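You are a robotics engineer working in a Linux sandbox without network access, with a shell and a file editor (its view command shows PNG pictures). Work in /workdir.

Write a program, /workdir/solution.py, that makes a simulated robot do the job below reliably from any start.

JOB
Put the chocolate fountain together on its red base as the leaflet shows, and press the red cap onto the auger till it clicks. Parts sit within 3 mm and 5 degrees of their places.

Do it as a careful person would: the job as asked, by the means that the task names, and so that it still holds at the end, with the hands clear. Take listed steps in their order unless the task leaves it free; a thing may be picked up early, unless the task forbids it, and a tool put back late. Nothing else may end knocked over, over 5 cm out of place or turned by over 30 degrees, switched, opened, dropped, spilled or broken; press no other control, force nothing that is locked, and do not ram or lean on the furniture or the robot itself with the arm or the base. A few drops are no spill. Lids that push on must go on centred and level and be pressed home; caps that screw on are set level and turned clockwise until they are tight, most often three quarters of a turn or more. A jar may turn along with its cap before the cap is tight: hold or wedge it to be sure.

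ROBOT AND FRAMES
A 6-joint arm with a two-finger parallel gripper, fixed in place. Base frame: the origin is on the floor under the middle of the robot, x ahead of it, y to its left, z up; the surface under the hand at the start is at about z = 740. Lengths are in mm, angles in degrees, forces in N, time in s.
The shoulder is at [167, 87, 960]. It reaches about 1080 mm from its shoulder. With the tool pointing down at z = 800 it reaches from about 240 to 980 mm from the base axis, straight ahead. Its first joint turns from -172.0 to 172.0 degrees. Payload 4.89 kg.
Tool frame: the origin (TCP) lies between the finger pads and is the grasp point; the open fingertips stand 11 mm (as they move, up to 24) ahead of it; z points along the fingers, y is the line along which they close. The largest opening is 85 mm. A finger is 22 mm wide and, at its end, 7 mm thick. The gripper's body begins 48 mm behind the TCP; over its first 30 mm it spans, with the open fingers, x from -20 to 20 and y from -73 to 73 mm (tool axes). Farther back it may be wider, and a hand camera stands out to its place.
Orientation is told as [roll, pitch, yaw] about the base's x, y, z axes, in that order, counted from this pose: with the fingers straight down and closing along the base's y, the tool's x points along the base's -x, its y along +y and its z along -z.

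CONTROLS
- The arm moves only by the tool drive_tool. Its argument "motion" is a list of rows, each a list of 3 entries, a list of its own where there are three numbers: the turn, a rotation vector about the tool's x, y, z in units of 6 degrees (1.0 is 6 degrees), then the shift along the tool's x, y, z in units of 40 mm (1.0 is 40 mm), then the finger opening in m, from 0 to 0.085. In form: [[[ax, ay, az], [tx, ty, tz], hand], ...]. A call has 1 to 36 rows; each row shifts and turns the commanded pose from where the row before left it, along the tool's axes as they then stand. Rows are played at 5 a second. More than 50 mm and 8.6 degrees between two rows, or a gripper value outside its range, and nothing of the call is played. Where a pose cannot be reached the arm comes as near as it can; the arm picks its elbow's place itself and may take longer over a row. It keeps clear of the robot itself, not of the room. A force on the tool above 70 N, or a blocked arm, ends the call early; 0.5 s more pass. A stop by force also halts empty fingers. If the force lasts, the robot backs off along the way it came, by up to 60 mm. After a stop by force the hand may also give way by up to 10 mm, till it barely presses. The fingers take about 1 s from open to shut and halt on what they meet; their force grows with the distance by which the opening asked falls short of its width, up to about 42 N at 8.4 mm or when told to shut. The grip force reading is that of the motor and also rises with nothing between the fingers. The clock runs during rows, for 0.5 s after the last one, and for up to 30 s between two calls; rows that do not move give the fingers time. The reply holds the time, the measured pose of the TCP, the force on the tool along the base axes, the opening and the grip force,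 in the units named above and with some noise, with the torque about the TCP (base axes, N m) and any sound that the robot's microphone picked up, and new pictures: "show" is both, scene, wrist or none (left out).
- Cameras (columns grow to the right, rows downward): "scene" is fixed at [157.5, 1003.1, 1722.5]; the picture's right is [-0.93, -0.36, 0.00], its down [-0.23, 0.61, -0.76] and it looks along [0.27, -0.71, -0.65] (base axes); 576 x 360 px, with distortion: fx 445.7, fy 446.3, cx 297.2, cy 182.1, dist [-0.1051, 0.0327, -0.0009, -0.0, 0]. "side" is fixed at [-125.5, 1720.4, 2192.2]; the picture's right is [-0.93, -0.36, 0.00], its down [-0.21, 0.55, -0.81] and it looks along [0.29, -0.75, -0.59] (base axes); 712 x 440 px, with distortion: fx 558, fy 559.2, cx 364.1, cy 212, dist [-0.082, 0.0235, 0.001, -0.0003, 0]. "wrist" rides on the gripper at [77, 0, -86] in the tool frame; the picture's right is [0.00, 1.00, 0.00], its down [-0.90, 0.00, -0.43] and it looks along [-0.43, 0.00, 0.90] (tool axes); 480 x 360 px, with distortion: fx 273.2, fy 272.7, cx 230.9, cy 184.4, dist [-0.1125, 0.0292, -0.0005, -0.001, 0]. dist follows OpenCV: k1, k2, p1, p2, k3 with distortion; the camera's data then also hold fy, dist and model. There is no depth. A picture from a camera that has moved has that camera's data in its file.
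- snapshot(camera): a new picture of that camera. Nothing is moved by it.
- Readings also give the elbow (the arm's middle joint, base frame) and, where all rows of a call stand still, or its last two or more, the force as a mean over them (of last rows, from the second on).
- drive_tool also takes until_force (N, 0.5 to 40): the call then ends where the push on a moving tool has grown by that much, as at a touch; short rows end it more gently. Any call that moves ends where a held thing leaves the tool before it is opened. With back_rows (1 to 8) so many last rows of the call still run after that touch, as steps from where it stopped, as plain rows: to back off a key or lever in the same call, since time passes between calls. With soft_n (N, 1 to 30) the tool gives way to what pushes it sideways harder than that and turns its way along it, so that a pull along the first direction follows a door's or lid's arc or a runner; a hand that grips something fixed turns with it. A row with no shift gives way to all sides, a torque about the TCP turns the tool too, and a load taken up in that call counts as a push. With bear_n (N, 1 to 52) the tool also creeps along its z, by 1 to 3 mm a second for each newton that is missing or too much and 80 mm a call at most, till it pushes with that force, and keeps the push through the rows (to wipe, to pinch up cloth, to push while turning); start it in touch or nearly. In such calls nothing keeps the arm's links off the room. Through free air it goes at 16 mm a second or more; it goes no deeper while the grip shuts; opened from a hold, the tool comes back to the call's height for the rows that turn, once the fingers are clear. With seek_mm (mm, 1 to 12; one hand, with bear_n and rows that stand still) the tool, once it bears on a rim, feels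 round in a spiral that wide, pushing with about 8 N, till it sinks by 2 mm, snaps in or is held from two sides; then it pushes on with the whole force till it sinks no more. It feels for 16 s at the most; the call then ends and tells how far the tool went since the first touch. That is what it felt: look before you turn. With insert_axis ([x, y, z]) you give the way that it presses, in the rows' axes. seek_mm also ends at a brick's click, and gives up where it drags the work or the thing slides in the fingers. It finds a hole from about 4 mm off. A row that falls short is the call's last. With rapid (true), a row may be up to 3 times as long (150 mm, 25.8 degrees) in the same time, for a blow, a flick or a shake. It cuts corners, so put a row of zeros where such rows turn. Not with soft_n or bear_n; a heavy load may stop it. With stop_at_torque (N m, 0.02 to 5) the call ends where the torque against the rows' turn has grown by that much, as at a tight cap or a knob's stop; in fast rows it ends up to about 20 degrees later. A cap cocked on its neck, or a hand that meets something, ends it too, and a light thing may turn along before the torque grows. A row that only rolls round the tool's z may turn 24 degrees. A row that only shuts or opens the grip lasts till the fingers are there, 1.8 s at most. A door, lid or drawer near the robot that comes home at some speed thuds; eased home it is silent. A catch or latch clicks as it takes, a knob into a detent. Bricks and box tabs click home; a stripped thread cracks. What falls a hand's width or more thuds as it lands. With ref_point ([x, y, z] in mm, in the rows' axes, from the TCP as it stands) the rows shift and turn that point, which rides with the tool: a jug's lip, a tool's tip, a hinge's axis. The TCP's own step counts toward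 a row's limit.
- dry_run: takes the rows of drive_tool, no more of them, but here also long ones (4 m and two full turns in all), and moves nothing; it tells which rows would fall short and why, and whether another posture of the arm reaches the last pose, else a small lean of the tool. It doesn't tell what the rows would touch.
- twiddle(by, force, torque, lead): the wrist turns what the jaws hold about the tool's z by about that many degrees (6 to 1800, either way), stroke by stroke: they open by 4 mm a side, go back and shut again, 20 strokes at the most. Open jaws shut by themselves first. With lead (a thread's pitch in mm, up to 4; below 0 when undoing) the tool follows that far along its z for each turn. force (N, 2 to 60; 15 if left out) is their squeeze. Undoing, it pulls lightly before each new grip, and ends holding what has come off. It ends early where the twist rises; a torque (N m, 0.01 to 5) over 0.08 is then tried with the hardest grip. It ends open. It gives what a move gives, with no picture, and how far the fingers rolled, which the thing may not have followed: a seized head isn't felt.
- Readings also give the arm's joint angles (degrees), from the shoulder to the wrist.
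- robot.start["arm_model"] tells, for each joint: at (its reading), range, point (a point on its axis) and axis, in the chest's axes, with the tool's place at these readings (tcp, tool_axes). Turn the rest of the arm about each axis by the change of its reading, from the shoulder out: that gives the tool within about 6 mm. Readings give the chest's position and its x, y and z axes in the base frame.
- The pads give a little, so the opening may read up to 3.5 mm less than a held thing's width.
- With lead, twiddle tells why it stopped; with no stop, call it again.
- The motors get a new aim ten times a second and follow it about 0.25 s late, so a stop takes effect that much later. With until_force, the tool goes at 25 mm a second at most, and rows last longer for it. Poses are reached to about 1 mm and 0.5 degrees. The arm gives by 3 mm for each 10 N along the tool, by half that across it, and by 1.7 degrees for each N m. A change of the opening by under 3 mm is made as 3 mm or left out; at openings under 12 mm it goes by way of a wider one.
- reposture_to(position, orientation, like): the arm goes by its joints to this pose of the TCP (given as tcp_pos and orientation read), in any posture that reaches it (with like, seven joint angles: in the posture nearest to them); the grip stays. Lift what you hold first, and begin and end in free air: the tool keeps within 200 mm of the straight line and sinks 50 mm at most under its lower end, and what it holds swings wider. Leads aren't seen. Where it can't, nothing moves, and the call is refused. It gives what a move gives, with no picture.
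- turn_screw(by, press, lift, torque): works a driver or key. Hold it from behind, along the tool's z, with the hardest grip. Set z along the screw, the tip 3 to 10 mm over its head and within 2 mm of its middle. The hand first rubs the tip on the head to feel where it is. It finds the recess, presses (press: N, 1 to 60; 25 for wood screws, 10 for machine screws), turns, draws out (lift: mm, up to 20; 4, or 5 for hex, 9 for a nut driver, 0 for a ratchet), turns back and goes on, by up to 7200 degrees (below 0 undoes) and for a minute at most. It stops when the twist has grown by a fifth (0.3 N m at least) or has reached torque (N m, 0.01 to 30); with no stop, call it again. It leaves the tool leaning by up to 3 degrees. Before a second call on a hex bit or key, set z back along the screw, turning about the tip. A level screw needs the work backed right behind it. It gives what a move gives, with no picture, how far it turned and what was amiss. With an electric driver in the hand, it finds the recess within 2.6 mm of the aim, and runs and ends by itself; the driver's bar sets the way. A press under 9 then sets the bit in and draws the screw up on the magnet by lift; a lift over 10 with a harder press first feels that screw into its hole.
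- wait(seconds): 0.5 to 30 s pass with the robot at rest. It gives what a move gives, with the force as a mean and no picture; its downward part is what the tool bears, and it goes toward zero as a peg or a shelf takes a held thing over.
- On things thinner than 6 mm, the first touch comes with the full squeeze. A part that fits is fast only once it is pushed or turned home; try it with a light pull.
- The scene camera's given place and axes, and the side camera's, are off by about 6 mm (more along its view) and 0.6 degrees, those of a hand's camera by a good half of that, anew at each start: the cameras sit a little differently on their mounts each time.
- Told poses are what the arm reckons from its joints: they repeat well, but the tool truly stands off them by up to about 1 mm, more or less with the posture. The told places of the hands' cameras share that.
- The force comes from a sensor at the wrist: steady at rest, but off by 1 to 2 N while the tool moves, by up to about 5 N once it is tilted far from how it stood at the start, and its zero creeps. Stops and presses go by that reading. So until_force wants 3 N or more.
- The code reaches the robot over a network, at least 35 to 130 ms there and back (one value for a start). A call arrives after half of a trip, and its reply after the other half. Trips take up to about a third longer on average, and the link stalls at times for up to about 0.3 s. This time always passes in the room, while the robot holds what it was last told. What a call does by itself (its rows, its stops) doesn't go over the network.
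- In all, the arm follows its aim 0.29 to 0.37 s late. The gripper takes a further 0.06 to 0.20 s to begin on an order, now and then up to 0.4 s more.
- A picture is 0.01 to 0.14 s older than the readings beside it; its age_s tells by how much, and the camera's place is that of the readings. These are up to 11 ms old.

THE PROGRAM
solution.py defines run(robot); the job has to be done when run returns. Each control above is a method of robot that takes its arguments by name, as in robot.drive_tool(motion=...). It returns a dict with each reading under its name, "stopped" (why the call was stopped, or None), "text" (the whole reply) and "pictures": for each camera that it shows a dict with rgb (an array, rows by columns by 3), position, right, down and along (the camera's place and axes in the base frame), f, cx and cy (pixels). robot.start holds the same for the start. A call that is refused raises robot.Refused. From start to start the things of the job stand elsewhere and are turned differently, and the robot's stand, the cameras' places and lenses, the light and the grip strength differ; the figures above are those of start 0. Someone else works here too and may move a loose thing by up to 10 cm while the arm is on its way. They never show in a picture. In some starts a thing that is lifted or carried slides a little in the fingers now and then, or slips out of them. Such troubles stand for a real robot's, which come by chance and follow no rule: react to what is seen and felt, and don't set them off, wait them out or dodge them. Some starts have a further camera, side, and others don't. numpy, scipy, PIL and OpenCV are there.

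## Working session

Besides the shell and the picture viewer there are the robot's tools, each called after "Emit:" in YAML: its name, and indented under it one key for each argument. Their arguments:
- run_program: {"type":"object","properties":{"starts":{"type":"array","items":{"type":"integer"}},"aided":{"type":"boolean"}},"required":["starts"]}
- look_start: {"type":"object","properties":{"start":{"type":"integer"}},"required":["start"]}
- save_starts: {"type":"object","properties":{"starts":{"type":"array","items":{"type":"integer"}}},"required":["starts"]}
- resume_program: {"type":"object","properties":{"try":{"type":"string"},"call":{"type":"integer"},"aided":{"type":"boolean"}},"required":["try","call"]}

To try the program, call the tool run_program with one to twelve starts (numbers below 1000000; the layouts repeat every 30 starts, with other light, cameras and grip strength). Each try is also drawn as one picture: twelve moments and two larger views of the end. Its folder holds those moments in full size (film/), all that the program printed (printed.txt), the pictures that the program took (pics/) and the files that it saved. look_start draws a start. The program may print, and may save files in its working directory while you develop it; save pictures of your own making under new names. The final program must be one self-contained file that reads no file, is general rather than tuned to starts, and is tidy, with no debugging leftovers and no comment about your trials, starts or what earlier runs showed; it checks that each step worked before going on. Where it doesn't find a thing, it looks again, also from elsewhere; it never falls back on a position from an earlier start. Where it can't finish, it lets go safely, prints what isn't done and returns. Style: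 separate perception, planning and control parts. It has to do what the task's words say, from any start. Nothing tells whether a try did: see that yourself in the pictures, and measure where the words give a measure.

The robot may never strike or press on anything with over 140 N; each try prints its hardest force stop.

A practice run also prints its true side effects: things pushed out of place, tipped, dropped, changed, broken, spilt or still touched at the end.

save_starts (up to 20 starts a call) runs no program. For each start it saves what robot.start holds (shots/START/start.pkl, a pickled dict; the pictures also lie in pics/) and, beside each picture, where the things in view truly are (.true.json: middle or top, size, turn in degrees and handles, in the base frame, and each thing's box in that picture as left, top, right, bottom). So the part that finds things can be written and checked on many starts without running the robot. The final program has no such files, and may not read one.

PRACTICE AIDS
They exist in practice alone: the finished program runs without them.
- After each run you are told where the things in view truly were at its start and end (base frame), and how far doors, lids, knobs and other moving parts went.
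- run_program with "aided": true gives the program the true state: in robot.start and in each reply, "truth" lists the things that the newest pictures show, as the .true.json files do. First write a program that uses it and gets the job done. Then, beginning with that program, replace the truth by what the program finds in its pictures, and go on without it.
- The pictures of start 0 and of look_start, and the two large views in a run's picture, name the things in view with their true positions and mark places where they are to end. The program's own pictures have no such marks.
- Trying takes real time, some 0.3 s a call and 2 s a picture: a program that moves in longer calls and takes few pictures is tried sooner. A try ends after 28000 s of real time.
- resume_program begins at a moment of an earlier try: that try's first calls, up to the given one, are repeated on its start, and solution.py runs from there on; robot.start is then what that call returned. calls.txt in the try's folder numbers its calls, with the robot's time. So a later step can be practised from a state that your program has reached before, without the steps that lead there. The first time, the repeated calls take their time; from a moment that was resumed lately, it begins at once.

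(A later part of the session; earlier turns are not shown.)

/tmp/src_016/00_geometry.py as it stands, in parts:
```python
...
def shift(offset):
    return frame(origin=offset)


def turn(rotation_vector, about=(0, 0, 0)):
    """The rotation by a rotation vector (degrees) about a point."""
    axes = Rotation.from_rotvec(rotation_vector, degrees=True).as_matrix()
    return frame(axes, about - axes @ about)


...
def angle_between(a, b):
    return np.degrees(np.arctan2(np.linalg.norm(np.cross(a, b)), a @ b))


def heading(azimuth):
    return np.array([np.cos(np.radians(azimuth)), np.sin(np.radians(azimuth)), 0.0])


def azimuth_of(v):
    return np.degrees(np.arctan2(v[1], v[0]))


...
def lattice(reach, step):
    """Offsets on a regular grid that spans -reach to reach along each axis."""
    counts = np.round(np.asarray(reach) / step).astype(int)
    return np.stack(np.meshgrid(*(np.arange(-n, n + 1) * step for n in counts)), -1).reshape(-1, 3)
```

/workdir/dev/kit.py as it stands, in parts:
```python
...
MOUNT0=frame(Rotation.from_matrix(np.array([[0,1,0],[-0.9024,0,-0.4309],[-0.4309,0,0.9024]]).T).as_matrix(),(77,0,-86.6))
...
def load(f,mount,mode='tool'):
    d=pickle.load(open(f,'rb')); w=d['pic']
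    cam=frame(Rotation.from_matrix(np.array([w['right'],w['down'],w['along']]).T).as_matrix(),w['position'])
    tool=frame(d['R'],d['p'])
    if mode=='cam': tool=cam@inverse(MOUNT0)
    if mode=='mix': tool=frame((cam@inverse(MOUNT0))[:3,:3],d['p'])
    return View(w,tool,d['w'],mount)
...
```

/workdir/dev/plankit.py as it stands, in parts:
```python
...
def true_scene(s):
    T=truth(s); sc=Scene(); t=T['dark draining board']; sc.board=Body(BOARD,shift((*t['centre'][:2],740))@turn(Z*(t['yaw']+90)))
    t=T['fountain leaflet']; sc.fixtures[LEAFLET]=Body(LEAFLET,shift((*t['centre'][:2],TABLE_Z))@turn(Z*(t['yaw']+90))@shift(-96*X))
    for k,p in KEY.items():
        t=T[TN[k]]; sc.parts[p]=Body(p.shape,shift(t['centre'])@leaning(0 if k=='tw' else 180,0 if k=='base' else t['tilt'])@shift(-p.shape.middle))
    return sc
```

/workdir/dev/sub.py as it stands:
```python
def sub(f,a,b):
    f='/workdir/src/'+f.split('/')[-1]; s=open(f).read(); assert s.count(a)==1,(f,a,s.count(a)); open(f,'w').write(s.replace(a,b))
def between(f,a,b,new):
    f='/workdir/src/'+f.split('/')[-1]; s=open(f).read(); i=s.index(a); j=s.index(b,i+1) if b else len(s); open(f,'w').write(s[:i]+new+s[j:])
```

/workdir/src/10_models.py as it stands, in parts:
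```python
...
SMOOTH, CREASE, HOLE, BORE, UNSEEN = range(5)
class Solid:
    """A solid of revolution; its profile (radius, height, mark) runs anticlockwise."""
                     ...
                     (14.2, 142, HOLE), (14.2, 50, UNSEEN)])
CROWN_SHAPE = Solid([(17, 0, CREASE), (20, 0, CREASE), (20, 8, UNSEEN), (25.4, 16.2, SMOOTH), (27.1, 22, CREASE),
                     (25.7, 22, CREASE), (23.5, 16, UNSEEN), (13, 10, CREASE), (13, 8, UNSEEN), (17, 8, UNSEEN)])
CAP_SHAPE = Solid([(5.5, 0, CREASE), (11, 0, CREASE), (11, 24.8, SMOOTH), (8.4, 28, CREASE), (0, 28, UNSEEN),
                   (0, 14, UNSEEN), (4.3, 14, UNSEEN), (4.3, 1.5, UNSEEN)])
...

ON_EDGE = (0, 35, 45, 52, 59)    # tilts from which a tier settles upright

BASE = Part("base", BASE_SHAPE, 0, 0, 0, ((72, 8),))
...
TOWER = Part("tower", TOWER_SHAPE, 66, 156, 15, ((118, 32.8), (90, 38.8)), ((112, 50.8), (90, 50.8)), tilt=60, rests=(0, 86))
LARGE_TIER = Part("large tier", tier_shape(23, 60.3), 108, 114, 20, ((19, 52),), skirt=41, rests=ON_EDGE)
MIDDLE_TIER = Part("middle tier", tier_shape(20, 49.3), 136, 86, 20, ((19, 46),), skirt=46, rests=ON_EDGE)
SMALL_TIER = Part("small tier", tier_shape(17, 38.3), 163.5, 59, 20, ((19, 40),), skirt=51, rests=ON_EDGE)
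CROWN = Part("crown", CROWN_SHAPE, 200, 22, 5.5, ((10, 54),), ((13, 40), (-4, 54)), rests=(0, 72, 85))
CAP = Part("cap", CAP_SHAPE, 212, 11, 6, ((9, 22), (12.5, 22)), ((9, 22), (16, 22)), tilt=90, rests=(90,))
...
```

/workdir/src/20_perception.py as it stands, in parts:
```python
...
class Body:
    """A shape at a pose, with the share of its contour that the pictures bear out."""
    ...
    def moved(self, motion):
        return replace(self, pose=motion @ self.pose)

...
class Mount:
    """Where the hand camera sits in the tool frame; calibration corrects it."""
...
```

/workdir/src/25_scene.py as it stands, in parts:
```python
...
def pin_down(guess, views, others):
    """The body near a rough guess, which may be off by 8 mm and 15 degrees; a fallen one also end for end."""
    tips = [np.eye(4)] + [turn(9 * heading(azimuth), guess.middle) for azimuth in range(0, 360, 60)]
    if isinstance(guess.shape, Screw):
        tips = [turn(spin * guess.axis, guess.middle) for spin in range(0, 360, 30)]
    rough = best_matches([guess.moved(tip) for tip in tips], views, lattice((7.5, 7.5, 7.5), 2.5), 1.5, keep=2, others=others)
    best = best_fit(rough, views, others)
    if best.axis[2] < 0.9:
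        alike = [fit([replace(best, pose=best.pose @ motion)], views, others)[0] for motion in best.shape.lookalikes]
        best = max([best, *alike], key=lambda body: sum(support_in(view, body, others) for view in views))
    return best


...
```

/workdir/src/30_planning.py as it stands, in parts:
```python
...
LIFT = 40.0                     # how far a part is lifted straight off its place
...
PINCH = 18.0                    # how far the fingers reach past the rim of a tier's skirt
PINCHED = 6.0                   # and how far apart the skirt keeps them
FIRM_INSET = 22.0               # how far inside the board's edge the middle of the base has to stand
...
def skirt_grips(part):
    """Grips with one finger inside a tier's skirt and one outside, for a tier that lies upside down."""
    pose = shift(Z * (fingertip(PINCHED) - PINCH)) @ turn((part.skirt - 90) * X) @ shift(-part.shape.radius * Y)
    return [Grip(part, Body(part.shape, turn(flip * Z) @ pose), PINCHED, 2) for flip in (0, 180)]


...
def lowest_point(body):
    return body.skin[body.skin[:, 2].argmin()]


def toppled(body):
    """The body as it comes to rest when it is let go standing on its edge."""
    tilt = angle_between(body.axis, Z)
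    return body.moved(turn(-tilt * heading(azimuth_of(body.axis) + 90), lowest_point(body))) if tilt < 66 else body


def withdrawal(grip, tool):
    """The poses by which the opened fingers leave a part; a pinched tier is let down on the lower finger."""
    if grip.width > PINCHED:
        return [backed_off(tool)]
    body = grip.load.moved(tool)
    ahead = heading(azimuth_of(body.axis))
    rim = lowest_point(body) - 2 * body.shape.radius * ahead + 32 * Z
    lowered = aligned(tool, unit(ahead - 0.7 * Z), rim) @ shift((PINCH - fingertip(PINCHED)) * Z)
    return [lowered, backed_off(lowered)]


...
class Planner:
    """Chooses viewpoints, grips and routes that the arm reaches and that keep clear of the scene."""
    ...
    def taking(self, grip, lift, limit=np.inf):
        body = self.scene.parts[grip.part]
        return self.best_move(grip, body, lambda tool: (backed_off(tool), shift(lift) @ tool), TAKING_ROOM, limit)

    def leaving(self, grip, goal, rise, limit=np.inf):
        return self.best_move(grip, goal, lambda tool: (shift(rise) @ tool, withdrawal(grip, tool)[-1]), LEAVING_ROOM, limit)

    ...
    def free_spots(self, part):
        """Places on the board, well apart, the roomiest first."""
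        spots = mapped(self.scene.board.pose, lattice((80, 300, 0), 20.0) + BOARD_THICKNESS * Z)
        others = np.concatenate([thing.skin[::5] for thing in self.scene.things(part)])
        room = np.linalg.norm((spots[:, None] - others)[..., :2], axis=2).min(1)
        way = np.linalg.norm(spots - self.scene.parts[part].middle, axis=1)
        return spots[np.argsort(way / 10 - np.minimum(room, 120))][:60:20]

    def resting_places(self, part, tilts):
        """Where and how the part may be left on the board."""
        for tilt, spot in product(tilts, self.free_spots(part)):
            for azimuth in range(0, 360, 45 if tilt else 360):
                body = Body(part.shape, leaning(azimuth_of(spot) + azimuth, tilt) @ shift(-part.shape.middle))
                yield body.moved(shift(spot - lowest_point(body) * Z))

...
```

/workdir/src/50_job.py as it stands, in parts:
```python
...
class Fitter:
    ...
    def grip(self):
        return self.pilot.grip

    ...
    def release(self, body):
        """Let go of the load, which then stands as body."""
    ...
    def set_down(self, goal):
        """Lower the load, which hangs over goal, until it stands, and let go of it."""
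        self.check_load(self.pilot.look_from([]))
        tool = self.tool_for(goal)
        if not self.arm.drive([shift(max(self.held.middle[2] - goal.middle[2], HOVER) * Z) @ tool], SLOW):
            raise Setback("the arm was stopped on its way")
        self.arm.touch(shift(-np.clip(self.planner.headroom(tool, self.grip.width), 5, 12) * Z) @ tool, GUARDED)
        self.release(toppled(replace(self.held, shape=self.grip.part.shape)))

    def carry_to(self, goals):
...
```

View /workdir/v/a.png

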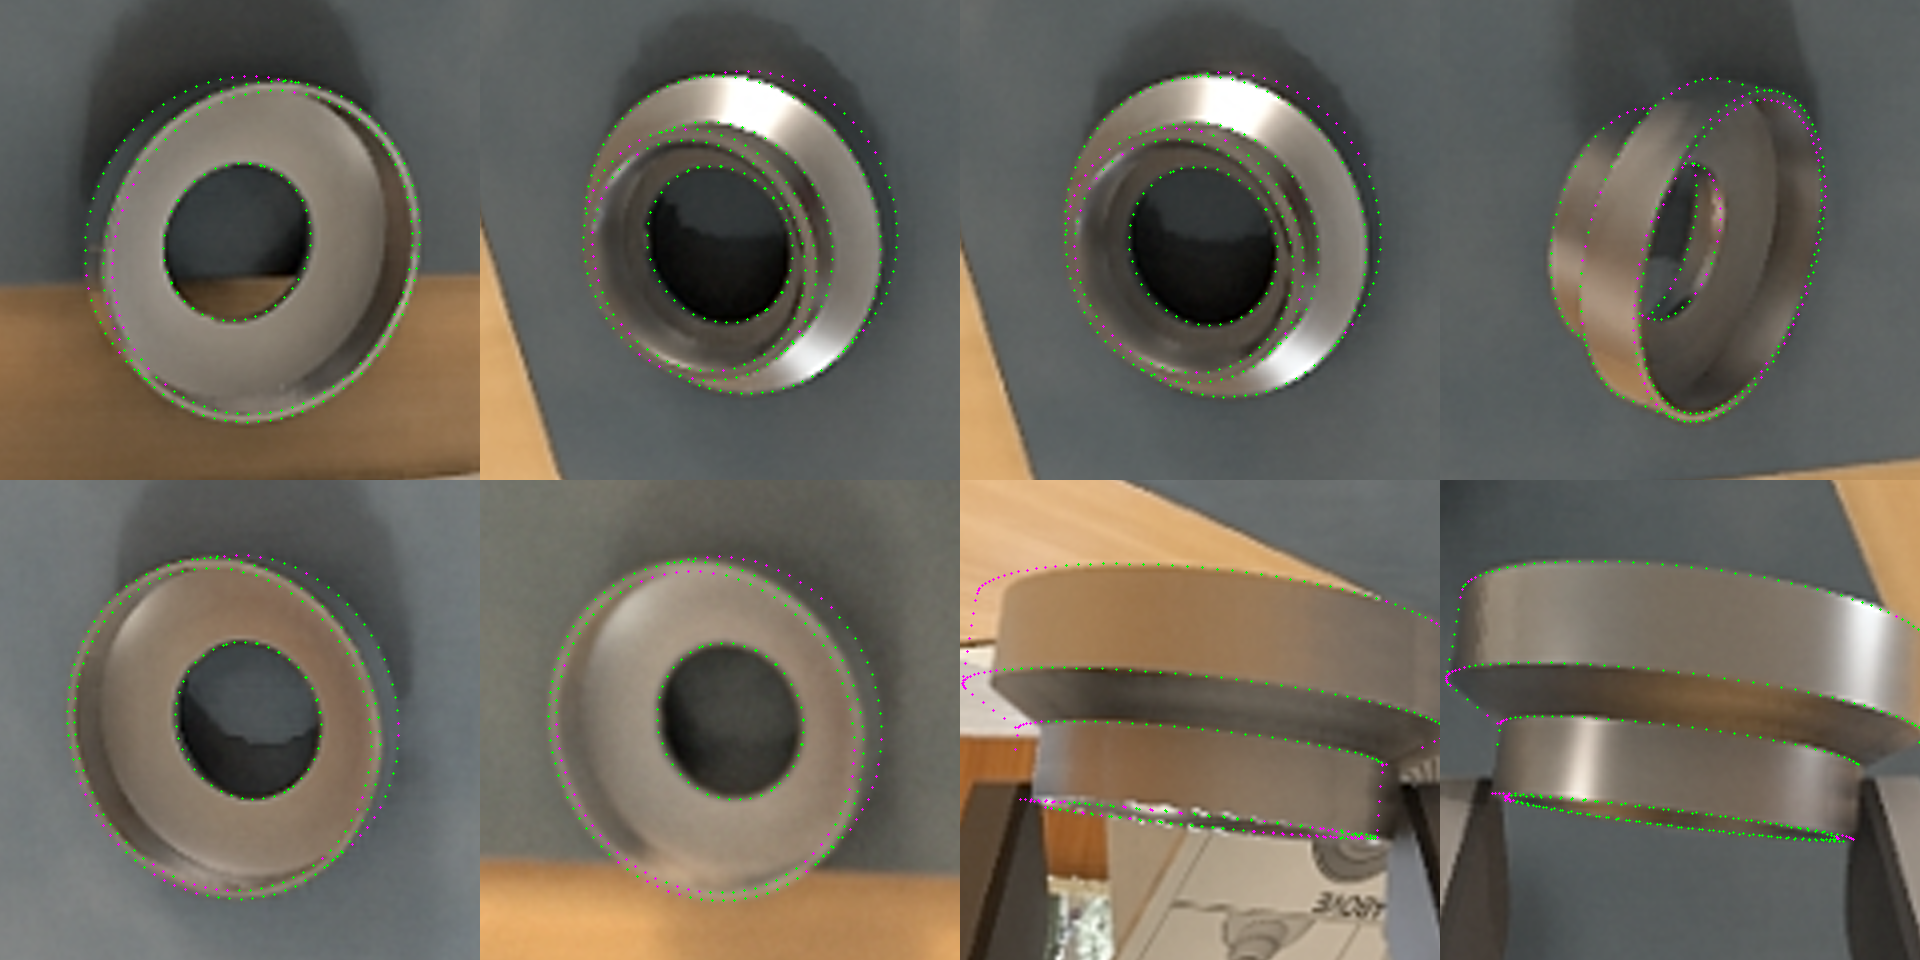

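```bash
cd /workdir && cat > /tmp/e.py <<'EOF'
exec(open('/workdir/dev/sub.py').read())
between('10_models.py','CROWN_SHAPE =','CAP_SHAPE =','''CROWN_SHAPE = Solid([(18.8, 0, CREASE), (20.5, 0, CREASE), (20.5, 8, UNSEEN), (27.1, 12, CREASE), (27.1, 22, CREASE),
                     (25.7, 22, CREASE), (25.7, 13.5, UNSEEN), (13.3, 9.3, CREASE), (18.8, 8.8, UNSEEN)])
''')
sub('10_models.py','skirt=41','skirt=29'); sub('10_models.py','skirt=46','skirt=37'); sub('10_models.py','skirt=51','skirt=45')
sub('10_models.py','ON_EDGE = (0, 35, 45, 52, 59)','ON_EDGE = (0, 33, 41, 49, 57, 63)')
sub('10_models.py','((13, 40), (-4, 54)), rests=(0, 72, 85))','((13, 41), (1, 54)), rests=(0, 64, 75, 85))')
sub('30_planning.py','PINCHED = 6.0  ','PINCHED = 8.0  ')
between('30_planning.py','def toppled','def withdrawal','''def toppled(body):
    """A tier as it comes to rest when it is let go standing on its edge."""
    swing = -angle_between(body.axis, Z) * heading(azimuth_of(body.axis) + 90)
    return body.moved(turn(swing, lowest_point(body)))


''')
sub('30_planning.py','    if grip.width > PINCHED:','    if grip.width != PINCHED or grip.part is BASE:')
sub('50_job.py','''        self.release(toppled(replace(self.held, shape=self.grip.part.shape)))
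''','''        body = replace(self.held, shape=self.grip.part.shape)
        self.release(toppled(body) if self.grip.part.skirt else body)
''')
sub('25_scene.py','lattice((7.5, 7.5, 7.5), 2.5), 1.5, keep=2, others=others)','lattice((12.5, 12.5, 10), 2.5), 1.5, keep=2,\n                         others=others)')
sub('25_scene.py','off by 8 mm and 15','off by 12 mm and 15')
EOF
python /tmp/e.py; sed -i 's/^PINCHED = 8.0  /PINCHED = 7.5  /; s/    if grip.width != PINCHED or grip.part is BASE:/    if grip.width != PINCHED:/' src/30_planning.py; cat > /tmp/a.py <<'EOF'
exec(open('/workdir/dev/plankit.py').read())
sc=true_scene(1); sc.clutter=0; pl=Planner(pickle.load(open('shots/1/start.pkl','rb')),sc,Mount(MOUNT0))
sc.parts[SMALL_TIER]=Body(SMALL_TIER.shape,shift((687,221,749))@SMALL_TIER.shape.flip)
sc.parts[LARGE_TIER]=Body(LARGE_TIER.shape,shift((736,-269,749)))
print(pl.free_spots(SMALL_TIER))
for g in skirt_grips(SMALL_TIER):
    m=pl.taking(g,LIFT*Z); print(m and m.cost)
    for t in ON_EDGE: print(t,[ (lambda m:m and round(float(m.cost),1))(pl.leaving(g,goal,LIFT*Z)) for goal in pl.resting_places(SMALL_TIER,[t])])
EOF
python /tmp/a.py
```

```text
[[676.33 231.68 749.  ]
 [776.97 248.18 749.  ]
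 [797.65 267.47 749.  ]]
0.8836265824068903
0 [None, None, None]
33 [None, None, None, None, None, None, None, None, None, None, None, None, None, None, None, None, None, None, None, None, None, None, None, None]
41 [None, None, None, None, None, None, None, None, None, None, None, None, None, None, None, None, None, None, None, None, None, None, None, None]
49 [None, None, None, None, None, None, None, None, None, None, None, None, None, None, None, None, None, None, None, None, None, None, None, None]
57 [None, None, None, None, None, None, None, None, None, None, None, None, None, None, None, None, None, None, None, None, None, None, None, None]
63 [None, None, None, None, None, None, 3.2, 2.2, None, None, None, None, None, None, 4.4, 2.2, None, None, None, None, None, None, 4.9, 3.1]
0.9295733816926989
0 [None, None, None]
33 [None, None, None, None, None, None, None, None, None, None, None, None, None, None, None, None, None, None, None, None, None, None, None, None]
41 [None, None, None, None, None, None, None, None, None, None, None, None, None, None, None, None, None, None, None, None, None, None, None, None]
49 [None, None, None, None, None, None, None, None, None, None, None, None, None, None, None, None, None, None, None, None, None, None, None, None]
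57 [None, None, None, None, None, None, None, None, None, None, None, None, None, None, None, None, None, None, None, None, None, None, None, None]
63 [None, None, None, None, None, None, 1.9, 1.5, None, None, None, None, None, None, 3.0, 1.5, None, None, None, None, None, None, 3.4, 2.4]
```

```bash
cd /workdir && wc -l src/*.py && cat src/00_geometry.py src/10_models.py
```

```text
  102 src/00_geometry.py
  256 src/10_models.py
  260 src/20_perception.py
  110 src/22_search.py
  226 src/25_scene.py
  325 src/30_planning.py
   79 src/40_control.py
  473 src/50_job.py
 1831 total
"""Assemble the chocolate fountain on its red base and press the cap onto the auger.

The file has five parts: geometry and models, perception, planning, control and the job.
Lengths are in mm, angles in degrees, forces in N.  A pose is a 4 x 4 matrix; a part's pose
has its origin in the middle of the part's underside and its z along the part's axis.
"""
from collections import Counter
from contextlib import suppress
from copy import copy
from dataclasses import dataclass, replace
from functools import cache, cached_property
from itertools import product

import cv2
import numpy as np
from scipy.spatial.transform import Rotation

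# ======================================================================================
# Geometry
# ======================================================================================

X, Y, Z = np.eye(3)


def log(*a):
    pass


def unit(v):
    return v / np.maximum(np.linalg.norm(v, axis=-1, keepdims=True), 1e-12)


def frame(axes=np.eye(3), origin=(0, 0, 0)):
    pose = np.eye(4)
    pose[:3, :3], pose[:3, 3] = axes, origin
    return pose


def shift(offset):
    return frame(origin=offset)


def turn(rotation_vector, about=(0, 0, 0)):
    """The rotation by a rotation vector (degrees) about a point."""
    axes = Rotation.from_rotvec(rotation_vector, degrees=True).as_matrix()
    return frame(axes, about - axes @ about)


def inverse(pose):
    return frame(pose[:3, :3].T, -pose[:3, :3].T @ pose[:3, 3])


def mapped(pose, points):
    return points @ pose[:3, :3].T + pose[:3, 3]


def origin_of(pose):
    return pose[:3, 3]


def axis_of(pose):
    return pose[:3, 2]


def rotation_of(pose):
    return Rotation.from_matrix(pose[:3, :3]).as_rotvec(degrees=True)


def angle_between(a, b):
    return np.degrees(np.arctan2(np.linalg.norm(np.cross(a, b)), a @ b))


def heading(azimuth):
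    return np.array([np.cos(np.radians(azimuth)), np.sin(np.radians(azimuth)), 0.0])


def azimuth_of(v):
    return np.degrees(np.arctan2(v[1], v[0]))


def leaning(azimuth, tilt):
    """The rotation that tips the z axis by tilt towards azimuth."""
    return turn(tilt * heading(azimuth + 90))


def aligned(pose, axis, origin=(0, 0, 0)):
    """The pose, turned the least so that its z lies along axis, and put at origin."""
    swing = unit(np.cross(axis_of(pose), axis)) * angle_between(axis_of(pose), axis)
    return frame((turn(swing) @ pose)[:3, :3], origin)


def tippings(step, most=180.0):
    """Rotations that tip the z axis every way by up to most, about step apart."""
    counts = {tilt: round(360 * np.sin(np.radians(tilt)) / step) or 1 for tilt in np.arange(0, most + 0.1, step)}
    return np.array([leaning(360 * k / count, tilt) for tilt, count in counts.items() for k in range(count)])


def lattice(reach, step):
    """Offsets on a regular grid that spans -reach to reach along each axis."""
    counts = np.round(np.asarray(reach) / step).astype(int)
    return np.stack(np.meshgrid(*(np.arange(-n, n + 1) * step for n in counts)), -1).reshape(-1, 3)


# ======================================================================================
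# Models of the parts, the furniture and the hand
# ======================================================================================

TABLE_Z = 740.0
BOARD_THICKNESS = 9.0
BOARD_Z = TABLE_Z + BOARD_THICKNESS

# How a corner of a profile shows in a picture: only as an outline, always, as the edge of a dark hole,
# as the edge of a bore that is dark while the part stands on the board, or not at all.
SMOOTH, CREASE, HOLE, BORE, UNSEEN = range(5)


class Solid:
    """A solid of revolution; its profile (radius, height, mark) runs anticlockwise."""

    def __init__(self, profile, tone="colour"):
        self.r, self.z, self.mark = np.array(profile, float).T
        self.tone = tone
        dr, dz = np.roll(self.r, -1) - self.r, np.roll(self.z, -1) - self.z
        self.length = np.hypot(dr, dz)
        self.tr, self.tz = dr / self.length, dz / self.length
        self.convex = np.roll(self.tr, 1) * self.tz - np.roll(self.tz, 1) * self.tr > 0
        self.radius, self.height = self.r.max(), self.z.max()
        self.middle = Z * self.height / 2
        self.flip = turn(180 * X, self.middle)
        self.lookalikes = [self.flip]    # motions that change little of its picture

    @cached_property
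    def plain(self):
        """The solid as it shows in the hand or on the fountain."""
        solid = copy(self)
        solid.mark = np.where(self.mark == BORE, UNSEEN, self.mark)
        return solid

    def rings(self, spacing):
        """Corner index and angle of evenly spaced points on the corners' circles."""
        counts = np.where(self.r > 0, np.maximum(2 * np.pi * self.r / spacing, 10), 0).astype(int)
        corner = np.repeat(np.arange(len(counts)), counts)
        return corner, np.concatenate([np.arange(n) * 2 * np.pi / max(n, 1) for n in counts])

    def contour(self, eye, spacing):
        """Points where edges would show from eye, their tangents, and the way to their bright side."""
        distance, bearing = np.hypot(eye[0], eye[1]) + 1e-9, np.arctan2(eye[1], eye[0])
        corner, angle = self.rings(spacing)
        r, z, mark = self.r[corner], self.z[corner], self.mark[corner]
        before, after = (self.tz[side] * (distance * np.cos(angle - bearing) - r) - self.tr[side] * (eye[2] - z) > 0
                         for side in (corner - 1, corner))
        outline = (before != after) & self.convex[corner]
        from_inside = (mark >= HOLE) & ((eye[2] - z) * (z - self.height / 2) < 0)
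        keep = (mark != UNSEEN) & ~from_inside & (outline | (mark != SMOOTH) & (before | after))
        out = np.stack([np.cos(angle), np.sin(angle), 0 * angle], -1)[keep]
        pieces = [(out * r[keep, None] + Z * z[keep, None], np.cross(Z, out), out * (mark[keep, None] >= HOLE))]
        for side in np.flatnonzero(self.tz > 0.1):
            cosine = (self.r[side] + self.tr[side] / self.tz[side] * (eye[2] - self.z[side])) / distance
            if abs(cosine) < 1:
                count = max(int(self.length[side] / spacing), 1)
                run = (np.arange(count)[:, None] + 0.5) * self.length[side] / count
                for sign in (-1, 1):
                    out = heading(np.degrees(bearing + sign * np.arccos(cosine)))
                    tangent = out * self.tr[side] + Z * self.tz[side]
                    points = out * self.r[side] + Z * self.z[side] + run * tangent
                    pieces.append((points, tangent + 0 * points, 0 * points))
        return tuple(np.concatenate(column) for column in zip(*pieces))

    def hides(self, points, eye):
        """Which of the points lie behind the solid's surface as seen from eye."""
        ray = unit(eye - points)
        x, y, z, dx, dy, dz = np.hstack([points, ray]).T[:, :, None]
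        level, slope = self.tz * self.r + self.tr * (z - self.z), self.tr * dz
        a = self.tz ** 2 * (dx * dx + dy * dy) - slope ** 2 + 1e-12
        b = self.tz ** 2 * (x * dx + y * dy) - level * slope
        c = self.tz ** 2 * (x * x + y * y) - level ** 2
        root = np.sqrt(np.maximum(b * b - a * c, 0))
        t = np.stack([(root - b) / a, (-root - b) / a])
        dr, dh = np.hypot(x + t * dx, y + t * dy) - self.r, z + t * dz - self.z
        run, off = dr * self.tr + dh * self.tz, dr * self.tz - dh * self.tr
        return ((t > 0.7) & (run > 0) & (run < self.length) & (np.abs(off) < 0.02)).any(axis=(0, 2))

    def distance(self, points):
        """How far the points are from the surface."""
        dr, dz = np.hypot(points[:, :1], points[:, 1:2]) - self.r, points[:, 2:] - self.z
        run = np.clip(dr * self.tr + dz * self.tz, 0, self.length)
        return np.hypot(dr - run * self.tr, dz - run * self.tz).min(axis=1)

    @cached_property
    def skin(self):
        """Points some 5 mm apart all over the surface."""
        circles = []
        for r, z, tr, tz, length in zip(self.r, self.z, self.tr, self.tz, self.length):
            for run in np.arange(0, length, 5.0):
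                angle = np.linspace(0, 2 * np.pi, int(1.3 * (r + run * tr)) + 1, endpoint=False)
                circles.append(np.stack([(r + run * tr) * np.cos(angle), (r + run * tr) * np.sin(angle),
                                         0 * angle + z + run * tz], -1))
        return np.concatenate(circles)


class Screw(Solid):
    """A solid of revolution with a right-handed flight wound round it."""

    def __init__(self, profile, radius, pitch, start, end):
        super().__init__(profile)
        self.radius, self.pitch, self.start, self.end = radius, pitch, start, end
        self.lookalikes = [turn(flip * X, Z * (start + end) / 2) @ shift(laps * pitch * Z)
                           for flip in (0, 180) for laps in (-1, 0, 1) if flip or laps]

    def flight(self, spacing):
        turns = (self.end - self.start) / self.pitch
        angle = np.arange(0, 2 * np.pi * turns, spacing / self.radius)
        out = np.stack([np.cos(angle), np.sin(angle), 0 * angle], -1)
        rise = self.pitch / (2 * np.pi)
        return out * self.radius + Z * (self.start + rise * angle[:, None]), unit(np.cross(Z, out) * self.radius + Z * rise)

    def contour(self, eye, spacing):
        points, tangents = self.flight(spacing)
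        return tuple(np.concatenate(pair) for pair in zip(super().contour(eye, spacing), (points, tangents, 0 * points)))

    def hides(self, points, eye):
        ray = unit(eye - points)
        a = (ray[:, :2] ** 2).sum(1) + 1e-9
        b = (points * ray)[:, :2].sum(1)
        root = np.sqrt(np.maximum(b * b - a * ((points[:, :2] ** 2).sum(1) - self.radius ** 2), 0))
        enter, leave = np.maximum((-b - root) / a, 1.0), (root - b) / a
        chord = points[:, None] + np.linspace(enter, leave, 12).T[:, :, None] * ray[:, None]
        wound = np.unwrap(np.arctan2(chord[..., 1], chord[..., 0])) / (2 * np.pi)
        lap = np.floor((chord[..., 2] - self.start) / self.pitch - wound)
        among = (chord[:, 1:, 2] > self.start) & (chord[:, 1:, 2] < self.end)
        return super().hides(points, eye) | (leave > enter) & ((np.diff(lap) != 0) & among).any(1)

    def distance(self, points):
        beside = np.hypot(points[:, 0], points[:, 1]) - self.radius
        beyond = np.maximum(self.start - points[:, 2], points[:, 2] - self.end)
        return np.minimum(super().distance(points), np.hypot(np.maximum(beside, 0), np.maximum(beyond, 0)))

    @cached_property
    def skin(self):
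        return np.concatenate([super().skin, self.flight(4.0)[0]])


class Panel:
    """A flat rectangle, given by its middle and two half sides, that is greyer than the wood."""

    tone = "wood"

    def __init__(self, middle, half_a, half_b):
        self.middle, self.halves = np.array(middle, float), np.array([half_a, half_b], float)
        self.radius = np.linalg.norm(self.halves.sum(0))

    def contour(self, eye, spacing):
        pieces = []
        for (across, along), sign in product((self.halves, self.halves[::-1]), (-1, 1)):
            run = np.linspace(-0.93, 0.93, int(2 * np.linalg.norm(along) / spacing) + 2)[:, None]
            points = self.middle + sign * across + run * along
            pieces.append((points, unit(along) + 0 * points, sign * unit(across) + 0 * points))
        return tuple(np.concatenate(column) for column in zip(*pieces))

    def hides(self, points, eye):
        normal = np.cross(*self.halves)
        share = (self.middle - points) @ normal / ((eye - points) @ normal)
        hit = points + share[:, None] * (eye - points) - self.middle
        return (share > 0.01) & (share < 1) & (np.abs(hit @ np.linalg.pinv(self.halves)) < 1).all(1)

    @cached_property
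    def skin(self):
        runs = (np.linspace(-1, 1, int(np.linalg.norm(half) / 4)) for half in self.halves)
        return self.middle + np.stack(np.meshgrid(*runs), -1).reshape(-1, 2) @ self.halves


def tier_shape(bore, radius):
    collar, span = bore + 3, radius - bore - 3
    return Solid([(bore + 0.1, 15.3, CREASE), (radius - 0.56 * span, 11.7, UNSEEN), (radius - 0.22 * span, 7.7, UNSEEN),
                  (radius - 2.2, 0, UNSEEN), (radius, 0, CREASE),
                  (radius - 0.04 * span, 4.8, SMOOTH), (radius - 0.17 * span, 9.2, SMOOTH),
                  (radius - 0.55 * span, 13.5, SMOOTH), (collar, 16.4, CREASE), (collar, 29, SMOOTH),
                  (collar - 0.9, 30, CREASE), (bore - 0.2, 30, BORE)])


BASE_SHAPE = Solid([(0, 0, UNSEEN), (63, 0, UNSEEN), (64.3, 11, SMOOTH), (62, 28.3, SMOOTH), (57, 58, SMOOTH),
                    (55.6, 58.1, CREASE), (56, 61, CREASE), (11.7, 62, HOLE), (11.8, 66.3, SMOOTH),
                    (8.7, 70, SMOOTH), (4, 70, SMOOTH), (4, 84.2, SMOOTH), (2, 88, SMOOTH), (0, 88, UNSEEN)])
BASIN_SHAPE = Solid([(12.3, 0, UNSEEN), (60, 0, SMOOTH), (80, 35, SMOOTH), (81, 36, CREASE), (75.7, 36, CREASE),
                     (58, 3, UNSEEN), (29.3, 3, SMOOTH), (29.3, 26.4, CREASE), (27.3, 26.4, HOLE),
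                     (26, 20, UNSEEN), (26, 3, UNSEEN), (12.3, 3, CREASE)])
AUGER_SHAPE = Screw([(0, 0, UNSEEN), (7.7, 0, SMOOTH), (8, 21, SMOOTH), (5, 26, SMOOTH), (5, 132, SMOOTH),
                     (9, 137, SMOOTH), (9, 141, CREASE), (3.9, 141, CREASE), (3.9, 150.2, SMOOTH),
                     (2.6, 152, CREASE), (0, 152, UNSEEN)], radius=12, pitch=20, start=10, end=130)
TOWER_SHAPE = Solid([(23, 0, UNSEEN), (25.4, 0, SMOOTH), (25.4, 58, CREASE), (22.4, 58, UNSEEN),
                     (22.4, 85, SMOOTH), (21.6, 86, CREASE), (19.4, 86, UNSEEN), (19.4, 113, SMOOTH),
                     (18.6, 114, CREASE), (16.4, 114, UNSEEN), (16.4, 141, SMOOTH), (15.8, 142, CREASE),
                     (14.2, 142, HOLE), (14.2, 50, UNSEEN)])
CROWN_SHAPE = Solid([(18.8, 0, CREASE), (20.5, 0, CREASE), (20.5, 8, UNSEEN), (27.1, 12, CREASE), (27.1, 22, CREASE),
                     (25.7, 22, CREASE), (25.7, 13.5, UNSEEN), (13.3, 9.3, CREASE), (18.8, 8.8, UNSEEN)])
CAP_SHAPE = Solid([(5.5, 0, CREASE), (11, 0, CREASE), (11, 24.8, SMOOTH), (8.4, 28, CREASE), (0, 28, UNSEEN),
                   (0, 14, UNSEEN), (4.3, 14, UNSEEN), (4.3, 1.5, UNSEEN)])
PEG_SHAPE = Solid([(0, 0, UNSEEN), (4, 0, UNSEEN), (4, 20, UNSEEN), (0, 20, UNSEEN)])    # the auger stands on it
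BOARD = Panel((0, 0, BOARD_THICKNESS / 2), (140, 0, 0), (0, 380, 0))
LEAFLET = Panel((76, 0, 133), (76, 0, 131), (0, 210, 0))


@dataclass(frozen=True, eq=False)
class Part:
    """A part of the fountain; heights are along its axis."""

    name: str
    shape: Solid
    seat: float             # height of its place over the underside of the base
    entry: float            # how far over its place it comes clear of the parts below
    guided: float           # how far over its place it can't catch on anything any more
    holds: tuple            # where it may be gripped: the height that the fingers reach down to, and the diameter
    upended: tuple = ()     # the same for the part upside down
    skirt: float = 0.0      # the slope of its skirt, if that may be pinched
    tilt: float = 15.0      # by how much it may well lean before it is touched
    rests: tuple = (0,)     # the tilts at which it may be left on the board, the best first


ON_EDGE = (0, 33, 41, 49, 57, 63)    # tilts from which a tier settles upright

BASE = Part("base", BASE_SHAPE, 0, 0, 0, ((72, 8),))
BASIN = Part("basin", BASIN_SHAPE, 62, 26, 5.5, ((8, 58.4),))
AUGER = Part("auger", AUGER_SHAPE, 70, 19, 12, ((112, 24), (85, 24)), ((112, 24), (75, 24)), rests=(90,))
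TOWER = Part("tower", TOWER_SHAPE, 66, 156, 15, ((118, 32.8), (90, 38.8)), ((112, 50.8), (90, 50.8)), tilt=60, rests=(0, 86))
LARGE_TIER = Part("large tier", tier_shape(23, 60.3), 108, 114, 20, ((19, 52),), skirt=29, rests=ON_EDGE)
MIDDLE_TIER = Part("middle tier", tier_shape(20, 49.3), 136, 86, 20, ((19, 46),), skirt=37, rests=ON_EDGE)
SMALL_TIER = Part("small tier", tier_shape(17, 38.3), 163.5, 59, 20, ((19, 40),), skirt=45, rests=ON_EDGE)
CROWN = Part("crown", CROWN_SHAPE, 200, 22, 5.5, ((10, 54),), ((13, 41), (1, 54)), rests=(0, 64, 75, 85))
CAP = Part("cap", CAP_SHAPE, 212, 11, 6, ((9, 22), (12.5, 22)), ((9, 22), (16, 22)), tilt=90, rests=(90,))
ORDER = (BASE, BASIN, AUGER, TOWER, LARGE_TIER, MIDDLE_TIER, SMALL_TIER, CROWN, CAP)

FULL_OPENING = 85.0
FINGER_HALF_WIDTH = 11.0
TOOL_DOWN = turn(180 * Y)


def fingertip(opening):
    """How far the fingertips stand ahead of the TCP; the fingers swing on parallel links."""
    return np.sqrt(57.5 ** 2 - (opening / 2 - 5.5) ** 2) - 33


def finger_boxes(opening):
    """Boxes (low corner, high corner) in the tool frame that enclose both fingers."""
    inner, tip = opening / 2, fingertip(opening)
    boxes = np.array([[(-11, inner, tip - 38), (11, inner + 7.5, tip)],
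                      [(-9, inner + 5, tip - 40), (9, inner + 14, tip - 14)],
                      [(-19, inner + 1, tip - 60), (19, inner + 22, tip - 36)],
                      [(-20, inner / 2 + 6, -80), (20, inner + 32, tip - 52)]])
    return np.concatenate([boxes, np.sort(boxes * (1, -1, 1), axis=1)])


HAND_BOXES = np.array([[(-20, -38, -80), (20, 38, -48)],       # palm
                       [(-40, -40, -200), (40, 40, -78)],      # body and flange
                       [(-58, -22, -135), (-30, 22, -85)],     # connector
                       [(30, -12, -135), (80, 12, -95)],       # camera bracket
                       [(58, -20, -122), (104, 20, -76)]])     # camera

HOUSING_RADIUS = 62.0                                          # of the wrist joints
```

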